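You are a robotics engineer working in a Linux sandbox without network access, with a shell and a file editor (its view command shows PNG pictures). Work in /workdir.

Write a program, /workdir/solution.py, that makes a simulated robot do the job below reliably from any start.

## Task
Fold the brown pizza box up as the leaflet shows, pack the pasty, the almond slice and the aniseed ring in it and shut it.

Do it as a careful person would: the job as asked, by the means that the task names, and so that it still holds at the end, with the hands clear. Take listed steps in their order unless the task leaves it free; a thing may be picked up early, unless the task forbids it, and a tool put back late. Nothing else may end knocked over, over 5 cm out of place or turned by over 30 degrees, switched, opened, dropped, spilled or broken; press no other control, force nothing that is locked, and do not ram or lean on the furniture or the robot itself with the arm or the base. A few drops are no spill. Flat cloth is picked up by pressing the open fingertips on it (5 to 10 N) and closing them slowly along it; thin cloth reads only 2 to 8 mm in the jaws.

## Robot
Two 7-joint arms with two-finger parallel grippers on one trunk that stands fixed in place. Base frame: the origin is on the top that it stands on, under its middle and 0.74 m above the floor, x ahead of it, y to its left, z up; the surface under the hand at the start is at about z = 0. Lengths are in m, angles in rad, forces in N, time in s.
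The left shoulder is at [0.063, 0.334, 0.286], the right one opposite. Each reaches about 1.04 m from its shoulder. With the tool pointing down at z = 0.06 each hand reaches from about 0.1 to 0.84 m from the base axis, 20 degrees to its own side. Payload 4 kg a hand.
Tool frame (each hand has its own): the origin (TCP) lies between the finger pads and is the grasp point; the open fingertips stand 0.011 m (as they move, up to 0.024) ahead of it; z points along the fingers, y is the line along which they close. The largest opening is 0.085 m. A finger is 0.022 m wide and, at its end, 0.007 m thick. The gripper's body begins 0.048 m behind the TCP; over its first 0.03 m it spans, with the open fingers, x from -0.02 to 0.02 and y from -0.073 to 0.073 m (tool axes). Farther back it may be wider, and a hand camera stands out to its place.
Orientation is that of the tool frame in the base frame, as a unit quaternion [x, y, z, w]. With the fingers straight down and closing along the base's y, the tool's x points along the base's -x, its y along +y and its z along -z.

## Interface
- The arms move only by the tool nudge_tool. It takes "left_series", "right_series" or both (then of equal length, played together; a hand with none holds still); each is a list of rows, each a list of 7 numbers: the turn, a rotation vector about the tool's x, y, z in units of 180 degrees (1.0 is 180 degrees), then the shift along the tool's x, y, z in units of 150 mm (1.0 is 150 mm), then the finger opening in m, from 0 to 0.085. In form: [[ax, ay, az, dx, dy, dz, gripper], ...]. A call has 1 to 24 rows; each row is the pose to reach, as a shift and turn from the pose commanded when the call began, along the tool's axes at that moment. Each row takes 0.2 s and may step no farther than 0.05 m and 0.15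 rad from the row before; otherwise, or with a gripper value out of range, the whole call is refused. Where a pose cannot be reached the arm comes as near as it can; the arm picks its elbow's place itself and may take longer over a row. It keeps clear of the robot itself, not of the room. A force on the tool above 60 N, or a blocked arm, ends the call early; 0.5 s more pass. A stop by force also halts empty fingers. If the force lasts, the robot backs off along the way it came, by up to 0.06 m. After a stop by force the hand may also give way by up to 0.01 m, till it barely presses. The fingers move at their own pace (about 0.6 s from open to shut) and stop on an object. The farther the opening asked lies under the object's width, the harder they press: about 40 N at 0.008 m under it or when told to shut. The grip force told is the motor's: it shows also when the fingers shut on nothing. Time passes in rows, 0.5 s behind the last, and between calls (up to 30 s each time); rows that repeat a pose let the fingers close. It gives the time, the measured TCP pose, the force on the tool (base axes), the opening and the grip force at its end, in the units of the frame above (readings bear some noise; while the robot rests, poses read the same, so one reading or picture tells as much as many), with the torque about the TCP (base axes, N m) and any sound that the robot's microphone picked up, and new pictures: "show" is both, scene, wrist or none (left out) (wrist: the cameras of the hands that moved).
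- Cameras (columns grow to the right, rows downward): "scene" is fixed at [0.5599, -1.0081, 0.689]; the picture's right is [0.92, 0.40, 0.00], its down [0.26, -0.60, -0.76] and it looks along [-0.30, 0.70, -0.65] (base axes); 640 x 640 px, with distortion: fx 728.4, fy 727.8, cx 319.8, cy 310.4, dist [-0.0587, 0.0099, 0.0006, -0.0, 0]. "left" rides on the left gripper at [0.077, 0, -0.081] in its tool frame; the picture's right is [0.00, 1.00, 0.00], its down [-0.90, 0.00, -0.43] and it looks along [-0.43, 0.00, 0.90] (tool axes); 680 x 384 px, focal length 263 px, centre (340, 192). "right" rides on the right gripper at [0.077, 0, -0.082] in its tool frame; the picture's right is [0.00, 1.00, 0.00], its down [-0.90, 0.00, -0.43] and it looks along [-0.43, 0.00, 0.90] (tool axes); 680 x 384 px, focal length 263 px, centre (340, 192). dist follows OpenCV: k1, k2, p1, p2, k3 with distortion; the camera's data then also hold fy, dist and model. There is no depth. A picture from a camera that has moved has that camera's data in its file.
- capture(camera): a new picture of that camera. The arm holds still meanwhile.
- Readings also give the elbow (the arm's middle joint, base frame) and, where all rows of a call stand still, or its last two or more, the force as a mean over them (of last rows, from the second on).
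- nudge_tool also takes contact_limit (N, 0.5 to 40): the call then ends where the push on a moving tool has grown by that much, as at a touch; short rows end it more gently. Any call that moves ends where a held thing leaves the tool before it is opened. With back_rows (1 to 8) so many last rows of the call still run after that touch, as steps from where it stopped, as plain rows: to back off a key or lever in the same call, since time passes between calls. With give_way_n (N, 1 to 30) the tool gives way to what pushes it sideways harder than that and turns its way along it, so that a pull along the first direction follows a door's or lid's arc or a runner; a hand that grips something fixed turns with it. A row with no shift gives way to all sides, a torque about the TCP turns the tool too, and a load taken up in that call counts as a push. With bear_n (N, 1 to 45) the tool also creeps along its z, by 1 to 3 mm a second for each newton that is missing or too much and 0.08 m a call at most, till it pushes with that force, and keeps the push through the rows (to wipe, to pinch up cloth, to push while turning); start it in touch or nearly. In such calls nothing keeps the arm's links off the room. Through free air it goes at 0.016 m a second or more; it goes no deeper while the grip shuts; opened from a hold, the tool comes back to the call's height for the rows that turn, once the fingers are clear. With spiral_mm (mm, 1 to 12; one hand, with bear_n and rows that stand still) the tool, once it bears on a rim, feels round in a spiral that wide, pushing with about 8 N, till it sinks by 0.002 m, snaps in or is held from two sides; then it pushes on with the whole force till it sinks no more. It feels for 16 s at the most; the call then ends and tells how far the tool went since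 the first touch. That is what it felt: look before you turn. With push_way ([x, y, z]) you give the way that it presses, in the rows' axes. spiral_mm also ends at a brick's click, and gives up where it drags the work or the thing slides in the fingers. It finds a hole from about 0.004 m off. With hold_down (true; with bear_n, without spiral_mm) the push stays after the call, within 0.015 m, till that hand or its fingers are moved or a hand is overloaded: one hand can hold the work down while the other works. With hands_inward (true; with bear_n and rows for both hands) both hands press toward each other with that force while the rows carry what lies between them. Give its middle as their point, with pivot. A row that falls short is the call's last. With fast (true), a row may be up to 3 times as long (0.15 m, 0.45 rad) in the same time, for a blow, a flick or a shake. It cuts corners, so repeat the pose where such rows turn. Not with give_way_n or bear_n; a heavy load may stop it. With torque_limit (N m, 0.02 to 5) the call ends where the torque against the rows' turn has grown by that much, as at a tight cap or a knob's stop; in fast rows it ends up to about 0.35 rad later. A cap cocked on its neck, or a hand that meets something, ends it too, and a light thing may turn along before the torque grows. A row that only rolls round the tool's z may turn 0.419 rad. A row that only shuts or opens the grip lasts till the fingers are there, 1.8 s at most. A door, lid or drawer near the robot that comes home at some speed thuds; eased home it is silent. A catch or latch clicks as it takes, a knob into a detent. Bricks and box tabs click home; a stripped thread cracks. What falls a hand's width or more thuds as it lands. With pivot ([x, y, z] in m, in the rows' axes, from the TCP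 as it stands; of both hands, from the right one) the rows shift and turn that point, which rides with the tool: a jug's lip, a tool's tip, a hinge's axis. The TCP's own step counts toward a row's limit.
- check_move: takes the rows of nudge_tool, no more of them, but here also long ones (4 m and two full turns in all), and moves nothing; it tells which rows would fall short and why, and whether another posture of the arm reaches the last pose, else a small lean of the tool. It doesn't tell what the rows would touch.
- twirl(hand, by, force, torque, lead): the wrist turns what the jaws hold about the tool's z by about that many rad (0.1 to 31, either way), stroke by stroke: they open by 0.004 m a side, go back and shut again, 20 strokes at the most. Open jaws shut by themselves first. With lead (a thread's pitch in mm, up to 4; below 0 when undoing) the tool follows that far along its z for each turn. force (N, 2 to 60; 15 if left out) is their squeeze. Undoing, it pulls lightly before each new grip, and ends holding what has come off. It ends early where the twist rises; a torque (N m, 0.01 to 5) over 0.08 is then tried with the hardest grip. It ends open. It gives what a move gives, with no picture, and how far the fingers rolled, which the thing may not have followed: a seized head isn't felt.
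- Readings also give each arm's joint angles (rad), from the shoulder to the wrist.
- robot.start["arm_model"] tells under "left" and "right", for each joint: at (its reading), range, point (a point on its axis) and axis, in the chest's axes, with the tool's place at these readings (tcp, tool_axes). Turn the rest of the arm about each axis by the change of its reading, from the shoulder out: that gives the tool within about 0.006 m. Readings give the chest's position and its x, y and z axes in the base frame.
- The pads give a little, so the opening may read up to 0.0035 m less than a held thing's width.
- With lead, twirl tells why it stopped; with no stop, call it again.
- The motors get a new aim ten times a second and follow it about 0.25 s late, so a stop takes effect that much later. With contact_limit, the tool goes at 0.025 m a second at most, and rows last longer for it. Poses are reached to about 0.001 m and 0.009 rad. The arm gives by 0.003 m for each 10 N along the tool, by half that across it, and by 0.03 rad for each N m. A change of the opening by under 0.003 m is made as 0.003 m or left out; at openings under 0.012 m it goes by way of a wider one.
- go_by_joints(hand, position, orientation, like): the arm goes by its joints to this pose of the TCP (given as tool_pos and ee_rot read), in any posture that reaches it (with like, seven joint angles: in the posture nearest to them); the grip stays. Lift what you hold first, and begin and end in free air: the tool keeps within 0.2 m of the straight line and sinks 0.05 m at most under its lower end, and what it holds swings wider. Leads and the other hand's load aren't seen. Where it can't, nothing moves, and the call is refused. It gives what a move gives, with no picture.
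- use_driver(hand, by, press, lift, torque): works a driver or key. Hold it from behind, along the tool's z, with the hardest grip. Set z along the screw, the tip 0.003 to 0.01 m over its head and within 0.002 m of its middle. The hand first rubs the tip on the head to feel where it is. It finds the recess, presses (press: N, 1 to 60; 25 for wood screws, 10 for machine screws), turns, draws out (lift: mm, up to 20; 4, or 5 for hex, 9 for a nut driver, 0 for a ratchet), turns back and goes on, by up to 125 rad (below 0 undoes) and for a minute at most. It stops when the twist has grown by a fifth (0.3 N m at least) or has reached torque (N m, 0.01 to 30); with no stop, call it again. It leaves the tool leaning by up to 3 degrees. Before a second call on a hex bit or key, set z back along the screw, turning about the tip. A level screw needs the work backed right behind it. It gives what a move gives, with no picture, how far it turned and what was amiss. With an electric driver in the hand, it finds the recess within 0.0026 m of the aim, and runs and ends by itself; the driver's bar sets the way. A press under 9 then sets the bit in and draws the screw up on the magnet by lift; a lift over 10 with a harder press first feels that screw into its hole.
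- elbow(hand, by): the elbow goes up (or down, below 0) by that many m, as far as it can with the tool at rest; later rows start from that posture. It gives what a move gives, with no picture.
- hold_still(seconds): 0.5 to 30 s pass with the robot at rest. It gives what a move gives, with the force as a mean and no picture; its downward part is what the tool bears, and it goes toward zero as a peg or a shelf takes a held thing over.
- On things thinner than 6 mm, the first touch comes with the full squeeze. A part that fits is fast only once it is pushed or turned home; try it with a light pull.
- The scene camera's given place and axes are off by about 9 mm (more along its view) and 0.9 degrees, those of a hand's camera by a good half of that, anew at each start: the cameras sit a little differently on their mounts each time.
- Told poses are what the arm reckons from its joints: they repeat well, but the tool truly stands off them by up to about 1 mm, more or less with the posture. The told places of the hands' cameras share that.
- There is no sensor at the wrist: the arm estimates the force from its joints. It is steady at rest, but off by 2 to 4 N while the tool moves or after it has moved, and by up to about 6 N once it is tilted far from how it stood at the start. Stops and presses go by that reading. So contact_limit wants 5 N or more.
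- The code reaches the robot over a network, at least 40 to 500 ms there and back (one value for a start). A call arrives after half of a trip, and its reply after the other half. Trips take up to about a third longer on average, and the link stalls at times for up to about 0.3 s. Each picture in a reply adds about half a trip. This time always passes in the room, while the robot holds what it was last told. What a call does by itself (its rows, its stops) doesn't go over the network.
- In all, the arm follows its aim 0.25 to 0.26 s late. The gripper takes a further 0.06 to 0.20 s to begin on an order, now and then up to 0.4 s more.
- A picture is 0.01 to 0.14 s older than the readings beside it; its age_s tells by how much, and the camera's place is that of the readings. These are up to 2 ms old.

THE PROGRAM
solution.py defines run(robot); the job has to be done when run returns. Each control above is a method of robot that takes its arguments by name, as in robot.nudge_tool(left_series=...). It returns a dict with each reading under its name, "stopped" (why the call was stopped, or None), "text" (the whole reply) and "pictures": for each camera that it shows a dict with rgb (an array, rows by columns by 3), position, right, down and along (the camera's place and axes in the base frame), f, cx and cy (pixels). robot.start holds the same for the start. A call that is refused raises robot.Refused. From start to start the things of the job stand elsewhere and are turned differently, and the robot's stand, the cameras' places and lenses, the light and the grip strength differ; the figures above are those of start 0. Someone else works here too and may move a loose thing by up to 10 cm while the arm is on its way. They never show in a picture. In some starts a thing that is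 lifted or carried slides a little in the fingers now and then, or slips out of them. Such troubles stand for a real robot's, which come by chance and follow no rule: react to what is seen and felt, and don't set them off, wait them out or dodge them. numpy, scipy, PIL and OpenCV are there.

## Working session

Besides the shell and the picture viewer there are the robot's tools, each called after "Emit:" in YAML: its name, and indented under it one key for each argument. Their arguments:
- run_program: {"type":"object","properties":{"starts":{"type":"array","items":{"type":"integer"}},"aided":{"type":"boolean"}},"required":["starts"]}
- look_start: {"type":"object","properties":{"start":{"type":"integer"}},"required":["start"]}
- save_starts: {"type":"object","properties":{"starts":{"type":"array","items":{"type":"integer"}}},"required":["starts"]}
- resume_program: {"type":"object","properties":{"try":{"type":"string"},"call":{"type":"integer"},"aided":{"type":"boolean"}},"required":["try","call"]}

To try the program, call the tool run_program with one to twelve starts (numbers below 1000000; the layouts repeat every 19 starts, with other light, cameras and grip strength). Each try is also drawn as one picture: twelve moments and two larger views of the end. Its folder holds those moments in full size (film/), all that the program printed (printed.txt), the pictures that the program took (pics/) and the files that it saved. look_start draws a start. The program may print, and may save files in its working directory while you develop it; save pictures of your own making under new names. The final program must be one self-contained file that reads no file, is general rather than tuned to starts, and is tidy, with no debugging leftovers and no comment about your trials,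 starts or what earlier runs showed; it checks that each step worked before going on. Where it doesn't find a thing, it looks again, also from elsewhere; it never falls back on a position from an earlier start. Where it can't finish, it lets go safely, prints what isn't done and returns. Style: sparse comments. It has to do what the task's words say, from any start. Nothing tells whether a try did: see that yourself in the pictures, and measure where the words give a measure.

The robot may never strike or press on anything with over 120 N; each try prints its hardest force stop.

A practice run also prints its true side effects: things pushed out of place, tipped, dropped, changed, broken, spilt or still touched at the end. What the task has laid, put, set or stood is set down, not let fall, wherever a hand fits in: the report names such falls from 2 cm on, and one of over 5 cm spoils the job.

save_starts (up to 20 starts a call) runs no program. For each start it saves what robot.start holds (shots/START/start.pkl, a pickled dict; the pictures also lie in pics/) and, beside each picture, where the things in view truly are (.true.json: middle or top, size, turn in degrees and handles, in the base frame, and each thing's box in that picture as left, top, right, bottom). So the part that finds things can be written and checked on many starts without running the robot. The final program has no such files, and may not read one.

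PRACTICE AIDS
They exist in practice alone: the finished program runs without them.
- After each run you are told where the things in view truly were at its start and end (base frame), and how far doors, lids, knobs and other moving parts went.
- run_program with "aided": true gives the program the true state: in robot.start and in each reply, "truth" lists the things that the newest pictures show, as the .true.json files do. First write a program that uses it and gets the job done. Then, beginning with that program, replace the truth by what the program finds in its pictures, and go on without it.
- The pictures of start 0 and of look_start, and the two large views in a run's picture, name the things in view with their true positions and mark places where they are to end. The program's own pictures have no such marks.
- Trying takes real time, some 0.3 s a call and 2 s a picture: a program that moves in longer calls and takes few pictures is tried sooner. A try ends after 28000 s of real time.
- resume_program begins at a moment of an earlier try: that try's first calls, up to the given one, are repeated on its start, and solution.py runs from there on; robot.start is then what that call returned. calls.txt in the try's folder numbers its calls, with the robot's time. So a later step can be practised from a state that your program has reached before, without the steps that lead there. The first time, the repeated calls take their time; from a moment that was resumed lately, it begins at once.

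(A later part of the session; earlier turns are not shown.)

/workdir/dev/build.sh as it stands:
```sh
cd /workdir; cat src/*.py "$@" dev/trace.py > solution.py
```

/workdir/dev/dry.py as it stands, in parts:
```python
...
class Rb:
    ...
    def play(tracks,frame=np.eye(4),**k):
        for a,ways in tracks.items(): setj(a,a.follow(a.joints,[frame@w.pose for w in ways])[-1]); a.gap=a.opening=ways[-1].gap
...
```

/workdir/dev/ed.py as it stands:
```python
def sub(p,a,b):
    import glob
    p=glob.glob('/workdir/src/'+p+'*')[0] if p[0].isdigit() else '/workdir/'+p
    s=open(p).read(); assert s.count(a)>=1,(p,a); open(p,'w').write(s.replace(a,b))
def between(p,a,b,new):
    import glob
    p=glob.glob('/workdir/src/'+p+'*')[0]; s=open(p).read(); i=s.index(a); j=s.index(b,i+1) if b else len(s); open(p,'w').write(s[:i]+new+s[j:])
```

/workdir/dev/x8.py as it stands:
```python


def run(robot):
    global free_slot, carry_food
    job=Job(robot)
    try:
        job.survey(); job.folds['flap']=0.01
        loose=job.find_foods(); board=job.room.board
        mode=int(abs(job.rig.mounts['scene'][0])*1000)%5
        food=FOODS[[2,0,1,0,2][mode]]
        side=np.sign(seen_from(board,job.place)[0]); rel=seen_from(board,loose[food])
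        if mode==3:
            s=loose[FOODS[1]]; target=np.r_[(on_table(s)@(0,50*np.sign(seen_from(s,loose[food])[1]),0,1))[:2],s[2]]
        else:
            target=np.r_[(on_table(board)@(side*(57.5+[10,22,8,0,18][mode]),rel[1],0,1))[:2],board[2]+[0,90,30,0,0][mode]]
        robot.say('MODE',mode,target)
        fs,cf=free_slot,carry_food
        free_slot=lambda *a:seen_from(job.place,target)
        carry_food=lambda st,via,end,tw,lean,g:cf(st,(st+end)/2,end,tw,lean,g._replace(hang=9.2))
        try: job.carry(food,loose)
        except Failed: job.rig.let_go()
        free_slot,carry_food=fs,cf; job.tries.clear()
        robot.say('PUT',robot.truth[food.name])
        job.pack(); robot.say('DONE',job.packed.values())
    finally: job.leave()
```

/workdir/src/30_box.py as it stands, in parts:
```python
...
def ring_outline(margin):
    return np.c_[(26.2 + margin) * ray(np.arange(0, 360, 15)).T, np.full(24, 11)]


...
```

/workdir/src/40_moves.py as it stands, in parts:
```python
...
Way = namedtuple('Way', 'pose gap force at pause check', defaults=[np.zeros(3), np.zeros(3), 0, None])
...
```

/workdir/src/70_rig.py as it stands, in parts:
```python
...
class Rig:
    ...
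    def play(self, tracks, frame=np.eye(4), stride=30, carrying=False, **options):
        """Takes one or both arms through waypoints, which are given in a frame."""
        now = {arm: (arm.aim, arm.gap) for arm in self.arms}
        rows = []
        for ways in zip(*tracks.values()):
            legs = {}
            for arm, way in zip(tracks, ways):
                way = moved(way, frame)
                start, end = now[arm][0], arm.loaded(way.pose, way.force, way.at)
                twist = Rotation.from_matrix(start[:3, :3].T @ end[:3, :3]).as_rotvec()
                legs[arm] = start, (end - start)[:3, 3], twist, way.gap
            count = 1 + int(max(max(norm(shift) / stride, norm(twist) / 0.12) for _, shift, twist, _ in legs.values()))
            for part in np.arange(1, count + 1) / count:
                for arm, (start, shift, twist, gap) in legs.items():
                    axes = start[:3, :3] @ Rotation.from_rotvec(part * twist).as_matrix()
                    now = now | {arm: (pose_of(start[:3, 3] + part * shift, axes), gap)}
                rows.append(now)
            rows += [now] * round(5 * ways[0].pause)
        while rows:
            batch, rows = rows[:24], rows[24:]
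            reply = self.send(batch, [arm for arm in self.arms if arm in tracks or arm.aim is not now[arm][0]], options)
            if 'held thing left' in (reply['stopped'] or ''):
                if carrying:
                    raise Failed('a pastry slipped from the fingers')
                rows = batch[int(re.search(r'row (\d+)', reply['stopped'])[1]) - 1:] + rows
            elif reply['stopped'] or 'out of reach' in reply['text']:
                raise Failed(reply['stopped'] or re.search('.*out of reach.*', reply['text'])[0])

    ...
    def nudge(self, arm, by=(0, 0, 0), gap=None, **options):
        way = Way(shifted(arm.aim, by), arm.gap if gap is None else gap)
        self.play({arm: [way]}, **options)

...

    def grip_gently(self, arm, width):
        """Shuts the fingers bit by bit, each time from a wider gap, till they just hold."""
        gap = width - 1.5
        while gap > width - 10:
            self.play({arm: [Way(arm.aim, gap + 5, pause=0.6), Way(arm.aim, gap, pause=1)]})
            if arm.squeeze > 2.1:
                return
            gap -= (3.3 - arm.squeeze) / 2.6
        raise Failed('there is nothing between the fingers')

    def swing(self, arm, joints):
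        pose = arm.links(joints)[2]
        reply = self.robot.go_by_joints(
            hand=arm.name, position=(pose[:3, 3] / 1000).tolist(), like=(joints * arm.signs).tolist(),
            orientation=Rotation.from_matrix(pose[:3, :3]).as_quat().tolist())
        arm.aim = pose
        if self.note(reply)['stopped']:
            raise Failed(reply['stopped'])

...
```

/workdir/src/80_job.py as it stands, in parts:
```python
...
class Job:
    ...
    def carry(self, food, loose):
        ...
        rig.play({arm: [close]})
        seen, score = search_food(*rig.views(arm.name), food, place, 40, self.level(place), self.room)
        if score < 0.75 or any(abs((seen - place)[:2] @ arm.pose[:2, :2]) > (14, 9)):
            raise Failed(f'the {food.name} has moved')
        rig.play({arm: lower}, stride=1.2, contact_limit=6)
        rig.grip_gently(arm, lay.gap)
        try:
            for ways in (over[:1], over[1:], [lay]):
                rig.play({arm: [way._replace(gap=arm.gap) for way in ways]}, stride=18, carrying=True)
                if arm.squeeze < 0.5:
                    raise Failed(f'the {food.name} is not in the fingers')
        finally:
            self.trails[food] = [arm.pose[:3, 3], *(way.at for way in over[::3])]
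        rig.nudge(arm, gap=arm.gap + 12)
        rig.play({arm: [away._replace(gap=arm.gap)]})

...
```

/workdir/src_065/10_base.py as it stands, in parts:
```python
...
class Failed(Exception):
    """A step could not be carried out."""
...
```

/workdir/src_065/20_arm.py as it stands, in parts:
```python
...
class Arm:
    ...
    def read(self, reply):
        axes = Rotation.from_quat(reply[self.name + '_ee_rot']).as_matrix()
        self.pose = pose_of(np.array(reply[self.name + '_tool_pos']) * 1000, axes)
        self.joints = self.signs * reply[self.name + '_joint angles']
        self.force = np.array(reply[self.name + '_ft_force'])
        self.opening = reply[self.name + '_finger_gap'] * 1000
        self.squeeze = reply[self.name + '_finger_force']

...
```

Emit:
run_program:
  starts: [39,69,73,46]
  aided: true

```text
start 39: the program ran to its end; ended at 220 s after 74 calls; force stops 0; side effects: none; picture: runs/067_start39/film.png
truly, at the start (base frame, m): brown pizza box middle [0.345, -0.419, 0.002], turned 17.0 degrees; pasty middle [0.609, -0.513, 0.023], turned 137.0 degrees; brown pizza box inside top [0.344, -0.417, 0.003], turned 17.0 degrees; almond slice middle [0.553, -0.574, 0.023], turned 137.0 degrees; aniseed ring middle [0.495, -0.637, 0.022], turned 137.0 degrees; brown pizza box leaflet middle [0.563, -0.186, 0.133], turned -50.0 degrees; baking board middle [0.553, -0.574, 0.006], turned 137.0 degrees; brown pizza box right front ear middle [0.478, -0.494, 0.002], turned to 0.0 degrees (shut 90.0, open 0.0); brown pizza box inner wall middle [0.391, -0.567, 0.002], turned to 0.0 degrees (shut 90.0, open 0.0); brown pizza box wall top middle [0.384, -0.546, 0.002], turned to 0.0 degrees (shut 90.0, open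 0.0); brown pizza box front wall middle [0.377, -0.525, 0.002], turned to -0.0 degrees (shut 90.0, open 0.0); brown pizza box right lid wing middle [0.372, -0.181, 0.002], turned to 0.0 degrees (shut 90.0, open 0.0); brown pizza box right side middle [0.446, -0.387, 0.002], turned to 0.0 degrees (shut 90.0, open 0.0); brown pizza box left front ear middle [0.277, -0.557, 0.002], turned to 0.0 degrees (shut 90.0, open 0.0); brown pizza box right back ear middle [0.413, -0.283, 0.002], turned to 0.0 degrees (shut 90.0, open 0.0); brown pizza box lid flap middle [0.251, -0.116, 0.002], turned to 0.0 degrees (shut 90.0, open 0.0)
truly, at the end (base frame, m): brown pizza box middle [0.345, -0.419, 0.002], turned 17.0 degrees; pasty middle [0.61, -0.512, 0.023], turned 137.0 degrees; brown pizza box inside top [0.344, -0.417, 0.003], turned 17.0 degrees; almond slice middle [0.553, -0.574, 0.023], turned 137.0 degrees; aniseed ring middle [0.494, -0.637, 0.022], turned 137.0 degrees; baking board middle [0.553, -0.574, 0.006], turned 137.0 degrees; brown pizza box right front ear middle [0.478, -0.494, 0.002], turned to 0.0 degrees (shut 90.0, open 0.0); brown pizza box leaflet middle [0.563, -0.186, 0.133], turned -50.0 degrees; brown pizza box right side middle [0.446, -0.387, 0.002], turned to 0.0 degrees (shut 90.0, open 0.0); brown pizza box inner wall middle [0.391, -0.567, 0.002], turned to 0.0 degrees (shut 90.0, open 0.0); brown pizza box wall top middle [0.384, -0.546, 0.002], turned to 0.0 degrees (shut 90.0, open 0.0); brown pizza box front wall middle [0.377, -0.525, 0.002], turned to -0.0 degrees (shut 90.0, open 0.0); brown pizza box right lid wing middle [0.372, -0.181, 0.002], turned to 0.0 degrees (shut 90.0, open 0.0); brown pizza box right back ear middle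 [0.413, -0.283, 0.002], turned to 0.0 degrees (shut 90.0, open 0.0); brown pizza box lid flap middle [0.251, -0.116, 0.002], turned to 0.0 degrees (shut 90.0, open 0.0); brown pizza box lid middle [0.28, -0.212, 0.002], turned to 0.0 degrees (shut 90.0, open 0.0)
truly, parts that move: brown pizza box right front ear turns from 90 (shut) to 0 (open) degrees: 0 at the start, 0 to 0 on the way, 0 at the end; brown pizza box inner wall turns from 90 (shut) to 0 (open) degrees: 0 at the start, 0 to 0 on the way, 0 at the end; brown pizza box wall top turns from 90 (shut) to 0 (open) degrees: 0 at the start, 0 to 0 on the way, 0 at the end; brown pizza box front wall turns from 90 (shut) to 0 (open) degrees: -0 at the start, -0 to -0 on the way, -0 at the end; brown pizza box right lid wing turns from 90 (shut) to 0 (open) degrees: 0 at the start, 0 to 0 on the way, 0 at the end; brown pizza box right side turns from 90 (shut) to 0 (open) degrees: 0 at the start, 0 to 0 on the way, 0 at the end; brown pizza box left front ear turns from 90 (shut) to 0 (open) degrees: 0 at the start, 0 to 0 on the way, 0 at the end; brown pizza box right back ear turns from 90 (shut) to 0 (open) degrees: 0 at the start, 0 to 0 on the way, 0 at the end

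start 69: the program ran to its end; ended at 215 s after 72 calls; force stops 0; side effects: bake pasty broken; bake ring broken; picture: runs/067_start69/film.png
truly, at the start (base frame, m): brown pizza box middle [0.313, -0.437, 0.002], turned 66.0 degrees; pasty middle [0.52, -0.545, 0.023], turned 160.0 degrees; brown pizza box inside top [0.311, -0.437, 0.003], turned 66.0 degrees; almond slice middle [0.492, -0.623, 0.023], turned 160.0 degrees; aniseed ring middle [0.463, -0.703, 0.022], turned 160.0 degrees; brown pizza box inner wall middle [0.455, -0.5, 0.002], turned to 0.0 degrees (shut 90.0, open 0.0); brown pizza box wall top middle [0.435, -0.491, 0.002], turned to 0.0 degrees (shut 90.0, open 0.0); brown pizza box front wall middle [0.414, -0.482, 0.002], turned to -0.0 degrees (shut 90.0, open 0.0); baking board middle [0.492, -0.623, 0.006], turned 160.0 degrees; brown pizza box left front ear middle [0.373, -0.579, 0.002], turned to 0.0 degrees (shut 90.0, open 0.0); brown pizza box right front ear middle [0.457, -0.386, 0.002], turned to 0.0 degrees (shut 90.0, open 0.0); brown pizza box leaflet middle [0.591, -0.23, 0.133], turned -54.0 degrees; brown pizza box left side middle [0.27, -0.534, 0.002], turned to 0.0 degrees (shut 90.0, open 0.0); brown pizza box right side middle [0.355, -0.341, 0.002], turned to 0.0 degrees (shut 90.0, open 0.0); brown pizza box right back ear middle [0.254, -0.297, 0.002], turned to 0.0 degrees (shut 90.0, open 0.0); brown pizza box right lid wing middle [0.151, -0.261, 0.002], turned to 0.0 degrees (shut 90.0, open 0.0)
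truly, at the end (base frame, m): brown pizza box middle [0.313, -0.437, 0.002], turned 66.0 degrees; pasty middle [0.521, -0.545, 0.023], turned 160.0 degrees; brown pizza box inside top [0.311, -0.437, 0.003], turned 66.0 degrees; almond slice middle [0.492, -0.623, 0.023], turned 160.0 degrees; aniseed ring middle [0.464, -0.704, 0.022], turned 160.0 degrees; baking board middle [0.492, -0.623, 0.006], turned 160.0 degrees; brown pizza box inner wall middle [0.455, -0.5, 0.002], turned to 0.0 degrees (shut 90.0, open 0.0); brown pizza box wall top middle [0.435, -0.491, 0.002], turned to 0.0 degrees (shut 90.0, open 0.0); brown pizza box front wall middle [0.414, -0.482, 0.002], turned to -0.0 degrees (shut 90.0, open 0.0); brown pizza box left front ear middle [0.373, -0.579, 0.002], turned to 0.0 degrees (shut 90.0, open 0.0); brown pizza box right front ear middle [0.457, -0.386, 0.002], turned to 0.0 degrees (shut 90.0, open 0.0); brown pizza box left side middle [0.27, -0.534, 0.002], turned to 0.0 degrees (shut 90.0, open 0.0); brown pizza box right side middle [0.355, -0.341, 0.002], turned to 0.0 degrees (shut 90.0, open 0.0); brown pizza box leaflet middle [0.591, -0.23, 0.133], turned -54.0 degrees; brown pizza box back wall middle [0.211, -0.393, 0.002], turned to -0.0 degrees (shut 90.0, open 0.0); brown pizza box right back ear middle [0.254, -0.297, 0.002], turned to 0.0 degrees (shut 90.0, open 0.0)
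truly, parts that move: brown pizza box inner wall turns from 90 (shut) to 0 (open) degrees: 0 at the start, 0 to 0 on the way, 0 at the end; brown pizza box wall top turns from 90 (shut) to 0 (open) degrees: 0 at the start, 0 to 0 on the way, 0 at the end; brown pizza box front wall turns from 90 (shut) to 0 (open) degrees: -0 at the start, -0 to -0 on the way, -0 at the end; brown pizza box left front ear turns from 90 (shut) to 0 (open) degrees: 0 at the start, 0 to 0 on the way, 0 at the end; brown pizza box right front ear turns from 90 (shut) to 0 (open) degrees: 0 at the start, 0 to 0 on the way, 0 at the end; brown pizza box left side turns from 90 (shut) to 0 (open) degrees: 0 at the start, 0 to 0 on the way, 0 at the end; brown pizza box right side turns from 90 (shut) to 0 (open) degrees: 0 at the start, 0 to 0 on the way, 0 at the end; brown pizza box right back ear turns from 90 (shut) to 0 (open) degrees: 0 at the start, 0 to 0 on the way, 0 at the end

start 73: the program ran to its end; ended at 223 s after 71 calls; force stops 0; side effects: bake pasty broken; bake ring broken; picture: runs/067_start73/film.png
truly, at the start (base frame, m): brown pizza box middle [0.189, -0.168, 0.002], turned 20.0 degrees; pasty middle [0.276, -0.525, 0.023], turned -41.0 degrees; brown pizza box inside top [0.188, -0.166, 0.003], turned 20.0 degrees; almond slice middle [0.331, -0.462, 0.023], turned -41.0 degrees; aniseed ring middle [0.387, -0.398, 0.022], turned -41.0 degrees; brown pizza box leaflet middle [0.442, -0.05, 0.133], turned -55.0 degrees; baking board middle [0.331, -0.462, 0.006], turned -41.0 degrees; brown pizza box right side middle [0.288, -0.132, 0.002], turned to 0.0 degrees (shut 90.0, open 0.0); brown pizza box right back ear middle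 [0.25, -0.029, 0.002], turned to 0.0 degrees (shut 90.0, open 0.0); brown pizza box right front ear middle [0.326, -0.237, 0.002], turned to 0.0 degrees (shut 90.0, open 0.0); brown pizza box inner wall middle [0.241, -0.314, 0.002], turned to 0.0 degrees (shut 90.0, open 0.0); brown pizza box wall top middle [0.234, -0.293, 0.002], turned to 0.0 degrees (shut 90.0, open 0.0)
truly, at the end (base frame, m): brown pizza box middle [0.189, -0.168, 0.002], turned 20.0 degrees; pasty middle [0.277, -0.525, 0.023], turned -41.0 degrees; brown pizza box inside top [0.188, -0.166, 0.003], turned 20.0 degrees; almond slice middle [0.331, -0.462, 0.023], turned -41.0 degrees; aniseed ring middle [0.387, -0.397, 0.022], turned -41.0 degrees; baking board middle [0.331, -0.462, 0.006], turned -41.0 degrees; brown pizza box leaflet middle [0.442, -0.05, 0.133], turned -55.0 degrees; brown pizza box inner wall middle [0.241, -0.314, 0.002], turned to 0.0 degrees (shut 90.0, open 0.0); brown pizza box wall top middle [0.234, -0.293, 0.002], turned to 0.0 degrees (shut 90.0, open 0.0); brown pizza box front wall middle [0.226, -0.272, 0.002], turned to -0.0 degrees (shut 90.0, open 0.0); brown pizza box left front ear middle [0.127, -0.309, 0.002], turned to 0.0 degrees (shut 90.0, open 0.0); brown pizza box right front ear middle [0.326, -0.237, 0.002], turned to 0.0 degrees (shut 90.0, open 0.0); brown pizza box left side middle [0.089, -0.204, 0.002], turned to 0.0 degrees (shut 90.0, open 0.0); brown pizza box right side middle [0.288, -0.132, 0.002], turned to 0.0 degrees (shut 90.0, open 0.0); brown pizza box right back ear middle [0.25, -0.029, 0.002], turned to 0.0 degrees (shut 90.0, open 0.0)
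truly, parts that move: brown pizza box right side turns from 90 (shut) to 0 (open) degrees: 0 at the start, 0 to 0 on the way, 0 at the end; brown pizza box right back ear turns from 90 (shut) to 0 (open) degrees: 0 at the start, 0 to 0 on the way, 0 at the end; brown pizza box right front ear turns from 90 (shut) to 0 (open) degrees: 0 at the start, 0 to 0 on the way, 0 at the end; brown pizza box inner wall turns from 90 (shut) to 0 (open) degrees: 0 at the start, 0 to 0 on the way, 0 at the end; brown pizza box wall top turns from 90 (shut) to 0 (open) degrees: 0 at the start, 0 to 0 on the way, 0 at the end; brown pizza box front wall turns from 90 (shut) to 0 (open) degrees: -0 at the start, -0 to -0 on the way, -0 at the end; brown pizza box left front ear turns from 90 (shut) to 0 (open) degrees: 0 at the start, 0 to 0 on the way, 0 at the end; brown pizza box left side turns from 90 (shut) to 0 (open) degrees: 0 at the start, 0 to 0 on the way, 0 at the end

start 46: the program ran to its end; ended at 217 s after 72 calls; force stops 0; side effects: none; picture: runs/067_start46/film.png
truly, at the start (base frame, m): brown pizza box middle [0.294, -0.369, 0.002], turned 44.0 degrees; pasty middle [0.387, -0.618, 0.023], turned -46.0 degrees; brown pizza box inside top [0.293, -0.368, 0.003], turned 44.0 degrees; almond slice middle [0.447, -0.56, 0.023], turned -46.0 degrees; aniseed ring middle [0.509, -0.502, 0.022], turned -46.0 degrees; baking board middle [0.447, -0.56, 0.006], turned -46.0 degrees; brown pizza box inner wall middle [0.402, -0.481, 0.002], turned to 0.0 degrees (shut 90.0, open 0.0); brown pizza box wall top middle [0.387, -0.465, 0.002], turned to 0.0 degrees (shut 90.0, open 0.0); brown pizza box front wall middle [0.371, -0.449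, 0.002], turned to -0.0 degrees (shut 90.0, open 0.0); brown pizza box right front ear middle [0.448, -0.377, 0.002], turned to 0.0 degrees (shut 90.0, open 0.0); brown pizza box left front ear middle [0.296, -0.523, 0.002], turned to 0.0 degrees (shut 90.0, open 0.0); brown pizza box leaflet middle [0.339, -0.033, 0.133], turned -33.0 degrees; brown pizza box right side middle [0.37, -0.296, 0.002], turned to 0.0 degrees (shut 90.0, open 0.0); brown pizza box left side middle [0.218, -0.443, 0.002], turned to 0.0 degrees (shut 90.0, open 0.0); brown pizza box back wall middle [0.217, -0.29, 0.002], turned to -0.0 degrees (shut 90.0, open 0.0); brown pizza box right back ear middle [0.294, -0.217, 0.002], turned to 0.0 degrees (shut 90.0, open 0.0)
truly, at the end (base frame, m): brown pizza box middle [0.294, -0.369, 0.002], turned 44.0 degrees; pasty middle [0.386, -0.618, 0.023], turned -46.0 degrees; almond slice middle [0.447, -0.56, 0.023], turned -46.0 degrees; aniseed ring middle [0.508, -0.501, 0.022], turned -46.0 degrees; baking board middle [0.447, -0.56, 0.006], turned -46.0 degrees; brown pizza box left front ear middle [0.296, -0.523, 0.002], turned to 0.0 degrees (shut 90.0, open 0.0); brown pizza box inner wall middle [0.402, -0.481, 0.002], turned to 0.0 degrees (shut 90.0, open 0.0); brown pizza box wall top middle [0.387, -0.465, 0.002], turned to 0.0 degrees (shut 90.0, open 0.0); brown pizza box front wall middle [0.371, -0.449, 0.002], turned to -0.0 degrees (shut 90.0, open 0.0); brown pizza box left side middle [0.218, -0.443, 0.002], turned to 0.0 degrees (shut 90.0, open 0.0); brown pizza box right front ear middle [0.448, -0.377, 0.002], turned to 0.0 degrees (shut 90.0, open 0.0); brown pizza box leaflet middle [0.339, -0.033, 0.133], turned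 -33.0 degrees; brown pizza box right side middle [0.37, -0.296, 0.002], turned to 0.0 degrees (shut 90.0, open 0.0); brown pizza box left back ear middle [0.142, -0.364, 0.002], turned to 0.0 degrees (shut 90.0, open 0.0); brown pizza box back wall middle [0.217, -0.29, 0.002], turned to -0.0 degrees (shut 90.0, open 0.0)
truly, parts that move: brown pizza box inner wall turns from 90 (shut) to 0 (open) degrees: 0 at the start, 0 to 0 on the way, 0 at the end; brown pizza box wall top turns from 90 (shut) to 0 (open) degrees: 0 at the start, 0 to 0 on the way, 0 at the end; brown pizza box front wall turns from 90 (shut) to 0 (open) degrees: -0 at the start, -0 to -0 on the way, -0 at the end; brown pizza box right front ear turns from 90 (shut) to 0 (open) degrees: 0 at the start, 0 to 0 on the way, 0 at the end; brown pizza box left front ear turns from 90 (shut) to 0 (open) degrees: 0 at the start, 0 to 0 on the way, 0 at the end; brown pizza box right side turns from 90 (shut) to 0 (open) degrees: 0 at the start, 0 to 0 on the way, 0 at the end; brown pizza box left side turns from 90 (shut) to 0 (open) degrees: 0 at the start, 0 to 0 on the way, 0 at the end; brown pizza box back wall turns from 90 (shut) to 0 (open) degrees: -0 at the start, -0 to -0 on the way, -0 at the end
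```

```bash
cd /workdir; for s in 39 69 73 46; do echo == $s; grep -v "  ! " runs/067_start$s/trace.txt | cut -c1-900; done
```

```text
== 39
#35 107s aniseed ring A51.3>51.3/0.1 B49.8>51.3/0.0 C48.3>49.9/3.1 D48.3>50.4/3.6! A49.1>49.7/3.8[up 3.8 z32] B48.5>49.9/2.8 C48.4>49.7/4.1 D48.5>49.9/2.9 A49.3>49.9/3.8[up 3.3 z32] B48.7>49.9/2.6 C48.6>49.7/4.4 D48.7>49.9/3.0 A49.5>50.8/0.6![up 1.7 z32] B48.7>49.9/3.0! C48.6>50.4/3.1! D48.6>50.4/3.2! A49.4>50.8/0.8! B48.6>49.7/4.2 C48.7>49.9/3.5 D48.7>49.9/2.8 A49.5>52.0/0.1! B48.0>49.7/4.7 C48.2>49.9/3.2 D48.2>49.9/3.4 A49.0>52.9/0.1! B47.5>49.7/5.2 C47.7>49.2/5.5 D47.8>49.7/4.6
#73 218s pasty A36.2>36.8/1.0[up 0.9 z33] B35.4>36.1/0.9! C34.4>37.3/0.1! D32.9>34.5/4.8 A33.7>34.7/2.5![up 1.9 z32] B33.1>34.5/2.8 C33.0>34.5/2.5 D32.9>34.0/1.1! A33.7>34.5/1.5![up 1.6 z32] B33.0>34.0/2.6 C32.9>34.5/2.4 D32.8>34.5/2.2! A33.6>34.5/1.6![up 0.8 z32] B32.8>34.0/2.8! C32.8>34.0/2.1 D32.6>34.0/2.6! A33.4>34.5/1.6! B32.7>34.0/3.8! C32.7>34.0/2.2 D32.6>34.0/2.5! A33.4>34.5/1.4! B32.6>34.5/3.4! C32.7>34.0/4.0! D32.7>34.0/3.0 A33.5>34.5/1.4 B32.8>34.0/3.7 C32.8>34.0/2.0 D32.7>34.0/1.7!
== 69
#35 105s aniseed ring A51.3>51.3/0.0 B49.8>51.3/0.1 C48.3>49.5/4.2 D48.4>49.5/4.2 A49.2>49.2/6.5[up 6.1 z31] B48.6>50.1/3.3 C48.6>50.1/3.3 D48.6>49.5/5.2 A49.4>50.1/3.1[up 3.4 z32] B48.8>50.1/3.7 C48.8>50.1/3.5 D48.9>49.2/6.2 A49.7>49.5/5.5[up 4.8 z31] B49.0>50.1/2.7 C49.0>50.1/3.7 D49.0>49.2/0.0! A48.3>48.9/1.9 B47.6>48.3/2.6 C47.5>48.3/3.7 D47.6>48.9/1.6 A48.4>48.9/0.9 B47.5>50.1/0.0! C46.0>46.8/3.1 D46.0>47.1/1.9 A46.8>47.7/1.6 B46.1>46.8/0.1! C44.6>45.3/2.8! D44.5>45.6/1.3
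#71 213s pasty A36.2>36.9/1.0[up 1.2 z33] B35.4>35.7/5.8 C35.6>35.7/6.3 D35.7>36.3/0.8 A36.5>36.9/0.8[up 0.6 z33] B35.7>36.3/2.1 C35.5>36.3/1.4 D34.8>34.8/0.0! A34.1>33.9/0.0 B32.6>33.3/0.9 C31.7>32.7/4.8 D31.8>33.3/2.0 A32.6>33.3/1.6[up 1.7 z32] B31.9>31.5/0.0! C30.4>31.2/0.8 D29.4>30.3/5.0 A30.2>30.9/2.0 B29.5>29.7/0.1! C28.0>28.8/3.5 D28.0>29.1/1.1 A28.8>29.1/1.0 B28.0>27.9/1.1! C27.1>27.9/2.5 D27.0>27.9/3.9 A27.8>27.9/2.2 B27.2>27.9/2.8 C27.1>27.9/3.7 D27.2>27.9/2.0
== 73
#34 108s aniseed ring A51.3>51.3/0.1 B49.8>51.3/0.1 C48.3>49.8/4.5 D48.4>49.8/3.7 A49.2>50.5/2.6[up 2.6 z32] B48.6>48.6/0.1! C47.1>47.5/2.6 D47.0>47.9/1.9 A47.8>47.9/0.9[up 0.8 z32] B47.0>47.5/2.7 C46.9>46.7/5.5 D47.1>47.9/1.7 A47.9>47.9/0.4 B47.0>47.5/2.2 C46.9>46.7/4.7 D47.1>47.9/1.0 A47.9>47.9/0.9 B47.0>47.5/2.0 C46.9>47.5/3.3 D46.9>46.7/6.0 A47.7>48.3/0.5 B46.8>47.9/0.1! C45.3>46.0/2.9 D45.2>46.4/2.9 A46.0>46.7/0.7 B45.2>47.1/0.1! C43.7>44.8/3.6 D43.7>44.5/1.6!
#70 221s pasty A36.2>36.5/0.7[up 1.5 z32] B35.3>36.5/2.4 C35.2>36.1/3.1 D35.2>36.5/1.9 A36.0>36.5/0.7[up 1.2 z33] B35.1>35.3/0.0! C33.6>34.6/1.6 D33.0>33.1/0.5! A33.8>34.6/0.2 B32.3>32.7/4.6 C32.4>33.1/2.5 D32.4>33.1/1.2 A33.2>33.4/1.4[up 0.7 z33] B32.4>33.1/1.8 C32.2>32.7/3.3 D32.2>32.3/6.8 A33.0>33.1/1.1 B32.2>32.7/2.6 C32.1>32.7/3.4 D32.1>32.7/0.0! A31.4>32.3/3.4! B30.8>31.9/3.7 C30.9>31.9/3.9 D30.9>31.9/4.5 A31.7>32.3/2.0 B31.0>31.9/3.2 C31.0>31.9/3.7 D31.1>31.9/3.5
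== 46
#33 103s aniseed ring A51.3>51.2/0.0 B49.8>50.8/1.2! C49.0>50.5/2.3! D48.9>50.5/2.7 A49.7>52.1/0.0! B48.2>49.6/4.7 C48.3>49.9/3.5 D48.4>49.9/4.0 A49.2>50.5/2.2![up 0.6 z22] B48.5>49.9/3.3! C48.5>49.6/3.1 D48.5>49.9/3.0 A49.3>50.5/2.1![up 2.1 z32] B48.6>49.9/3.5 C48.6>49.9/2.3 D48.5>50.5/2.1! A49.3>50.8/0.1! B47.8>49.6/4.1 C47.9>49.6/4.2 D48.0>49.9/3.6 A48.8>49.9/2.3 B48.1>49.6/4.7 C48.3>49.9/2.8 D48.3>49.9/3.4 A49.1>50.5/2.4! B48.4>58.0/0.2! C46.9>49.3/5.7 D47.1>49.6/4.7
#71 215s pasty A36.2>36.9/0.7[up 0.9 z33] B35.3>36.3/1.4! C34.6>36.0/3.6 D34.6>36.0/2.4 A35.4>36.3/2.6![up 1.8 z33] B34.8>36.0/2.7! C34.7>36.0/2.3 D34.6>36.0/1.8! A35.4>36.0/1.7[up 1.6 z33] B34.7>36.0/3.1! C34.7>36.0/2.3 D34.5>36.0/1.2! A35.3>36.3/1.3[up 1.0 z33] B34.5>35.7/3.3 C34.6>36.0/2.2 D34.4>35.7/2.6 A35.2>37.5/0.1! B33.7>35.3/4.9 C33.9>35.7/3.4 D33.9>35.3/4.1 A34.7>36.0/2.7! B34.1>35.7/2.7 C34.0>35.3/4.4 D34.2>35.7/3.1 A35.0>35.7/3.5! B34.4>35.7/2.2 C34.2>36.0/2.3! D34.1>35.7/2.0
```

```bash
cd /workdir && python - <<'E'
exec(open('/workdir/dev/ed.py').read())
sub('30','(26.2 + margin)','(26.4 + margin)')
between('70','    def grip_gently','    def swing','''    def grip_gently(self, arm, width):
        """Shuts the fingers bit by bit, each time from a wider gap, till they just hold and keep holding."""
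        for gap in np.arange(width + 0.3, width - 9, -0.35):
            self.play({arm: [Way(arm.aim, gap + 5, pause=0.6), Way(arm.aim, gap, pause=0.8)]})
            if arm.squeeze > 1.7:
                self.play({arm: [Way(arm.aim, gap, pause=1.6)]})
                if arm.squeeze > 1.2:
                    return
        raise Failed('there is nothing between the fingers')

''')
sub('70','''                if carrying:
''','''                if carrying and all(arm.squeeze < 0.4 for arm in tracks):
''')
sub('80','''                rig.play({arm: [way._replace(gap=arm.gap) for way in ways]}, stride=18, carrying=True)
                if arm.squeeze < 0.5:
                    raise Failed(f'the {food.name} is not in the fingers')
''','''                if arm.squeeze < 0.4:
                    raise Failed(f'the {food.name} is not in the fingers')
                rig.play({arm: [way._replace(gap=arm.gap) for way in ways]}, stride=18, carrying=True)
''')
sub('80','''over[::3])]
        rig.nudge(arm, gap=arm.gap + 12)
''','''over[::3])]
            rig.nudge(arm, gap=arm.gap + 12)
''')
E
sh dev/build.sh dev/x8.py
```

```text
(no output)
```

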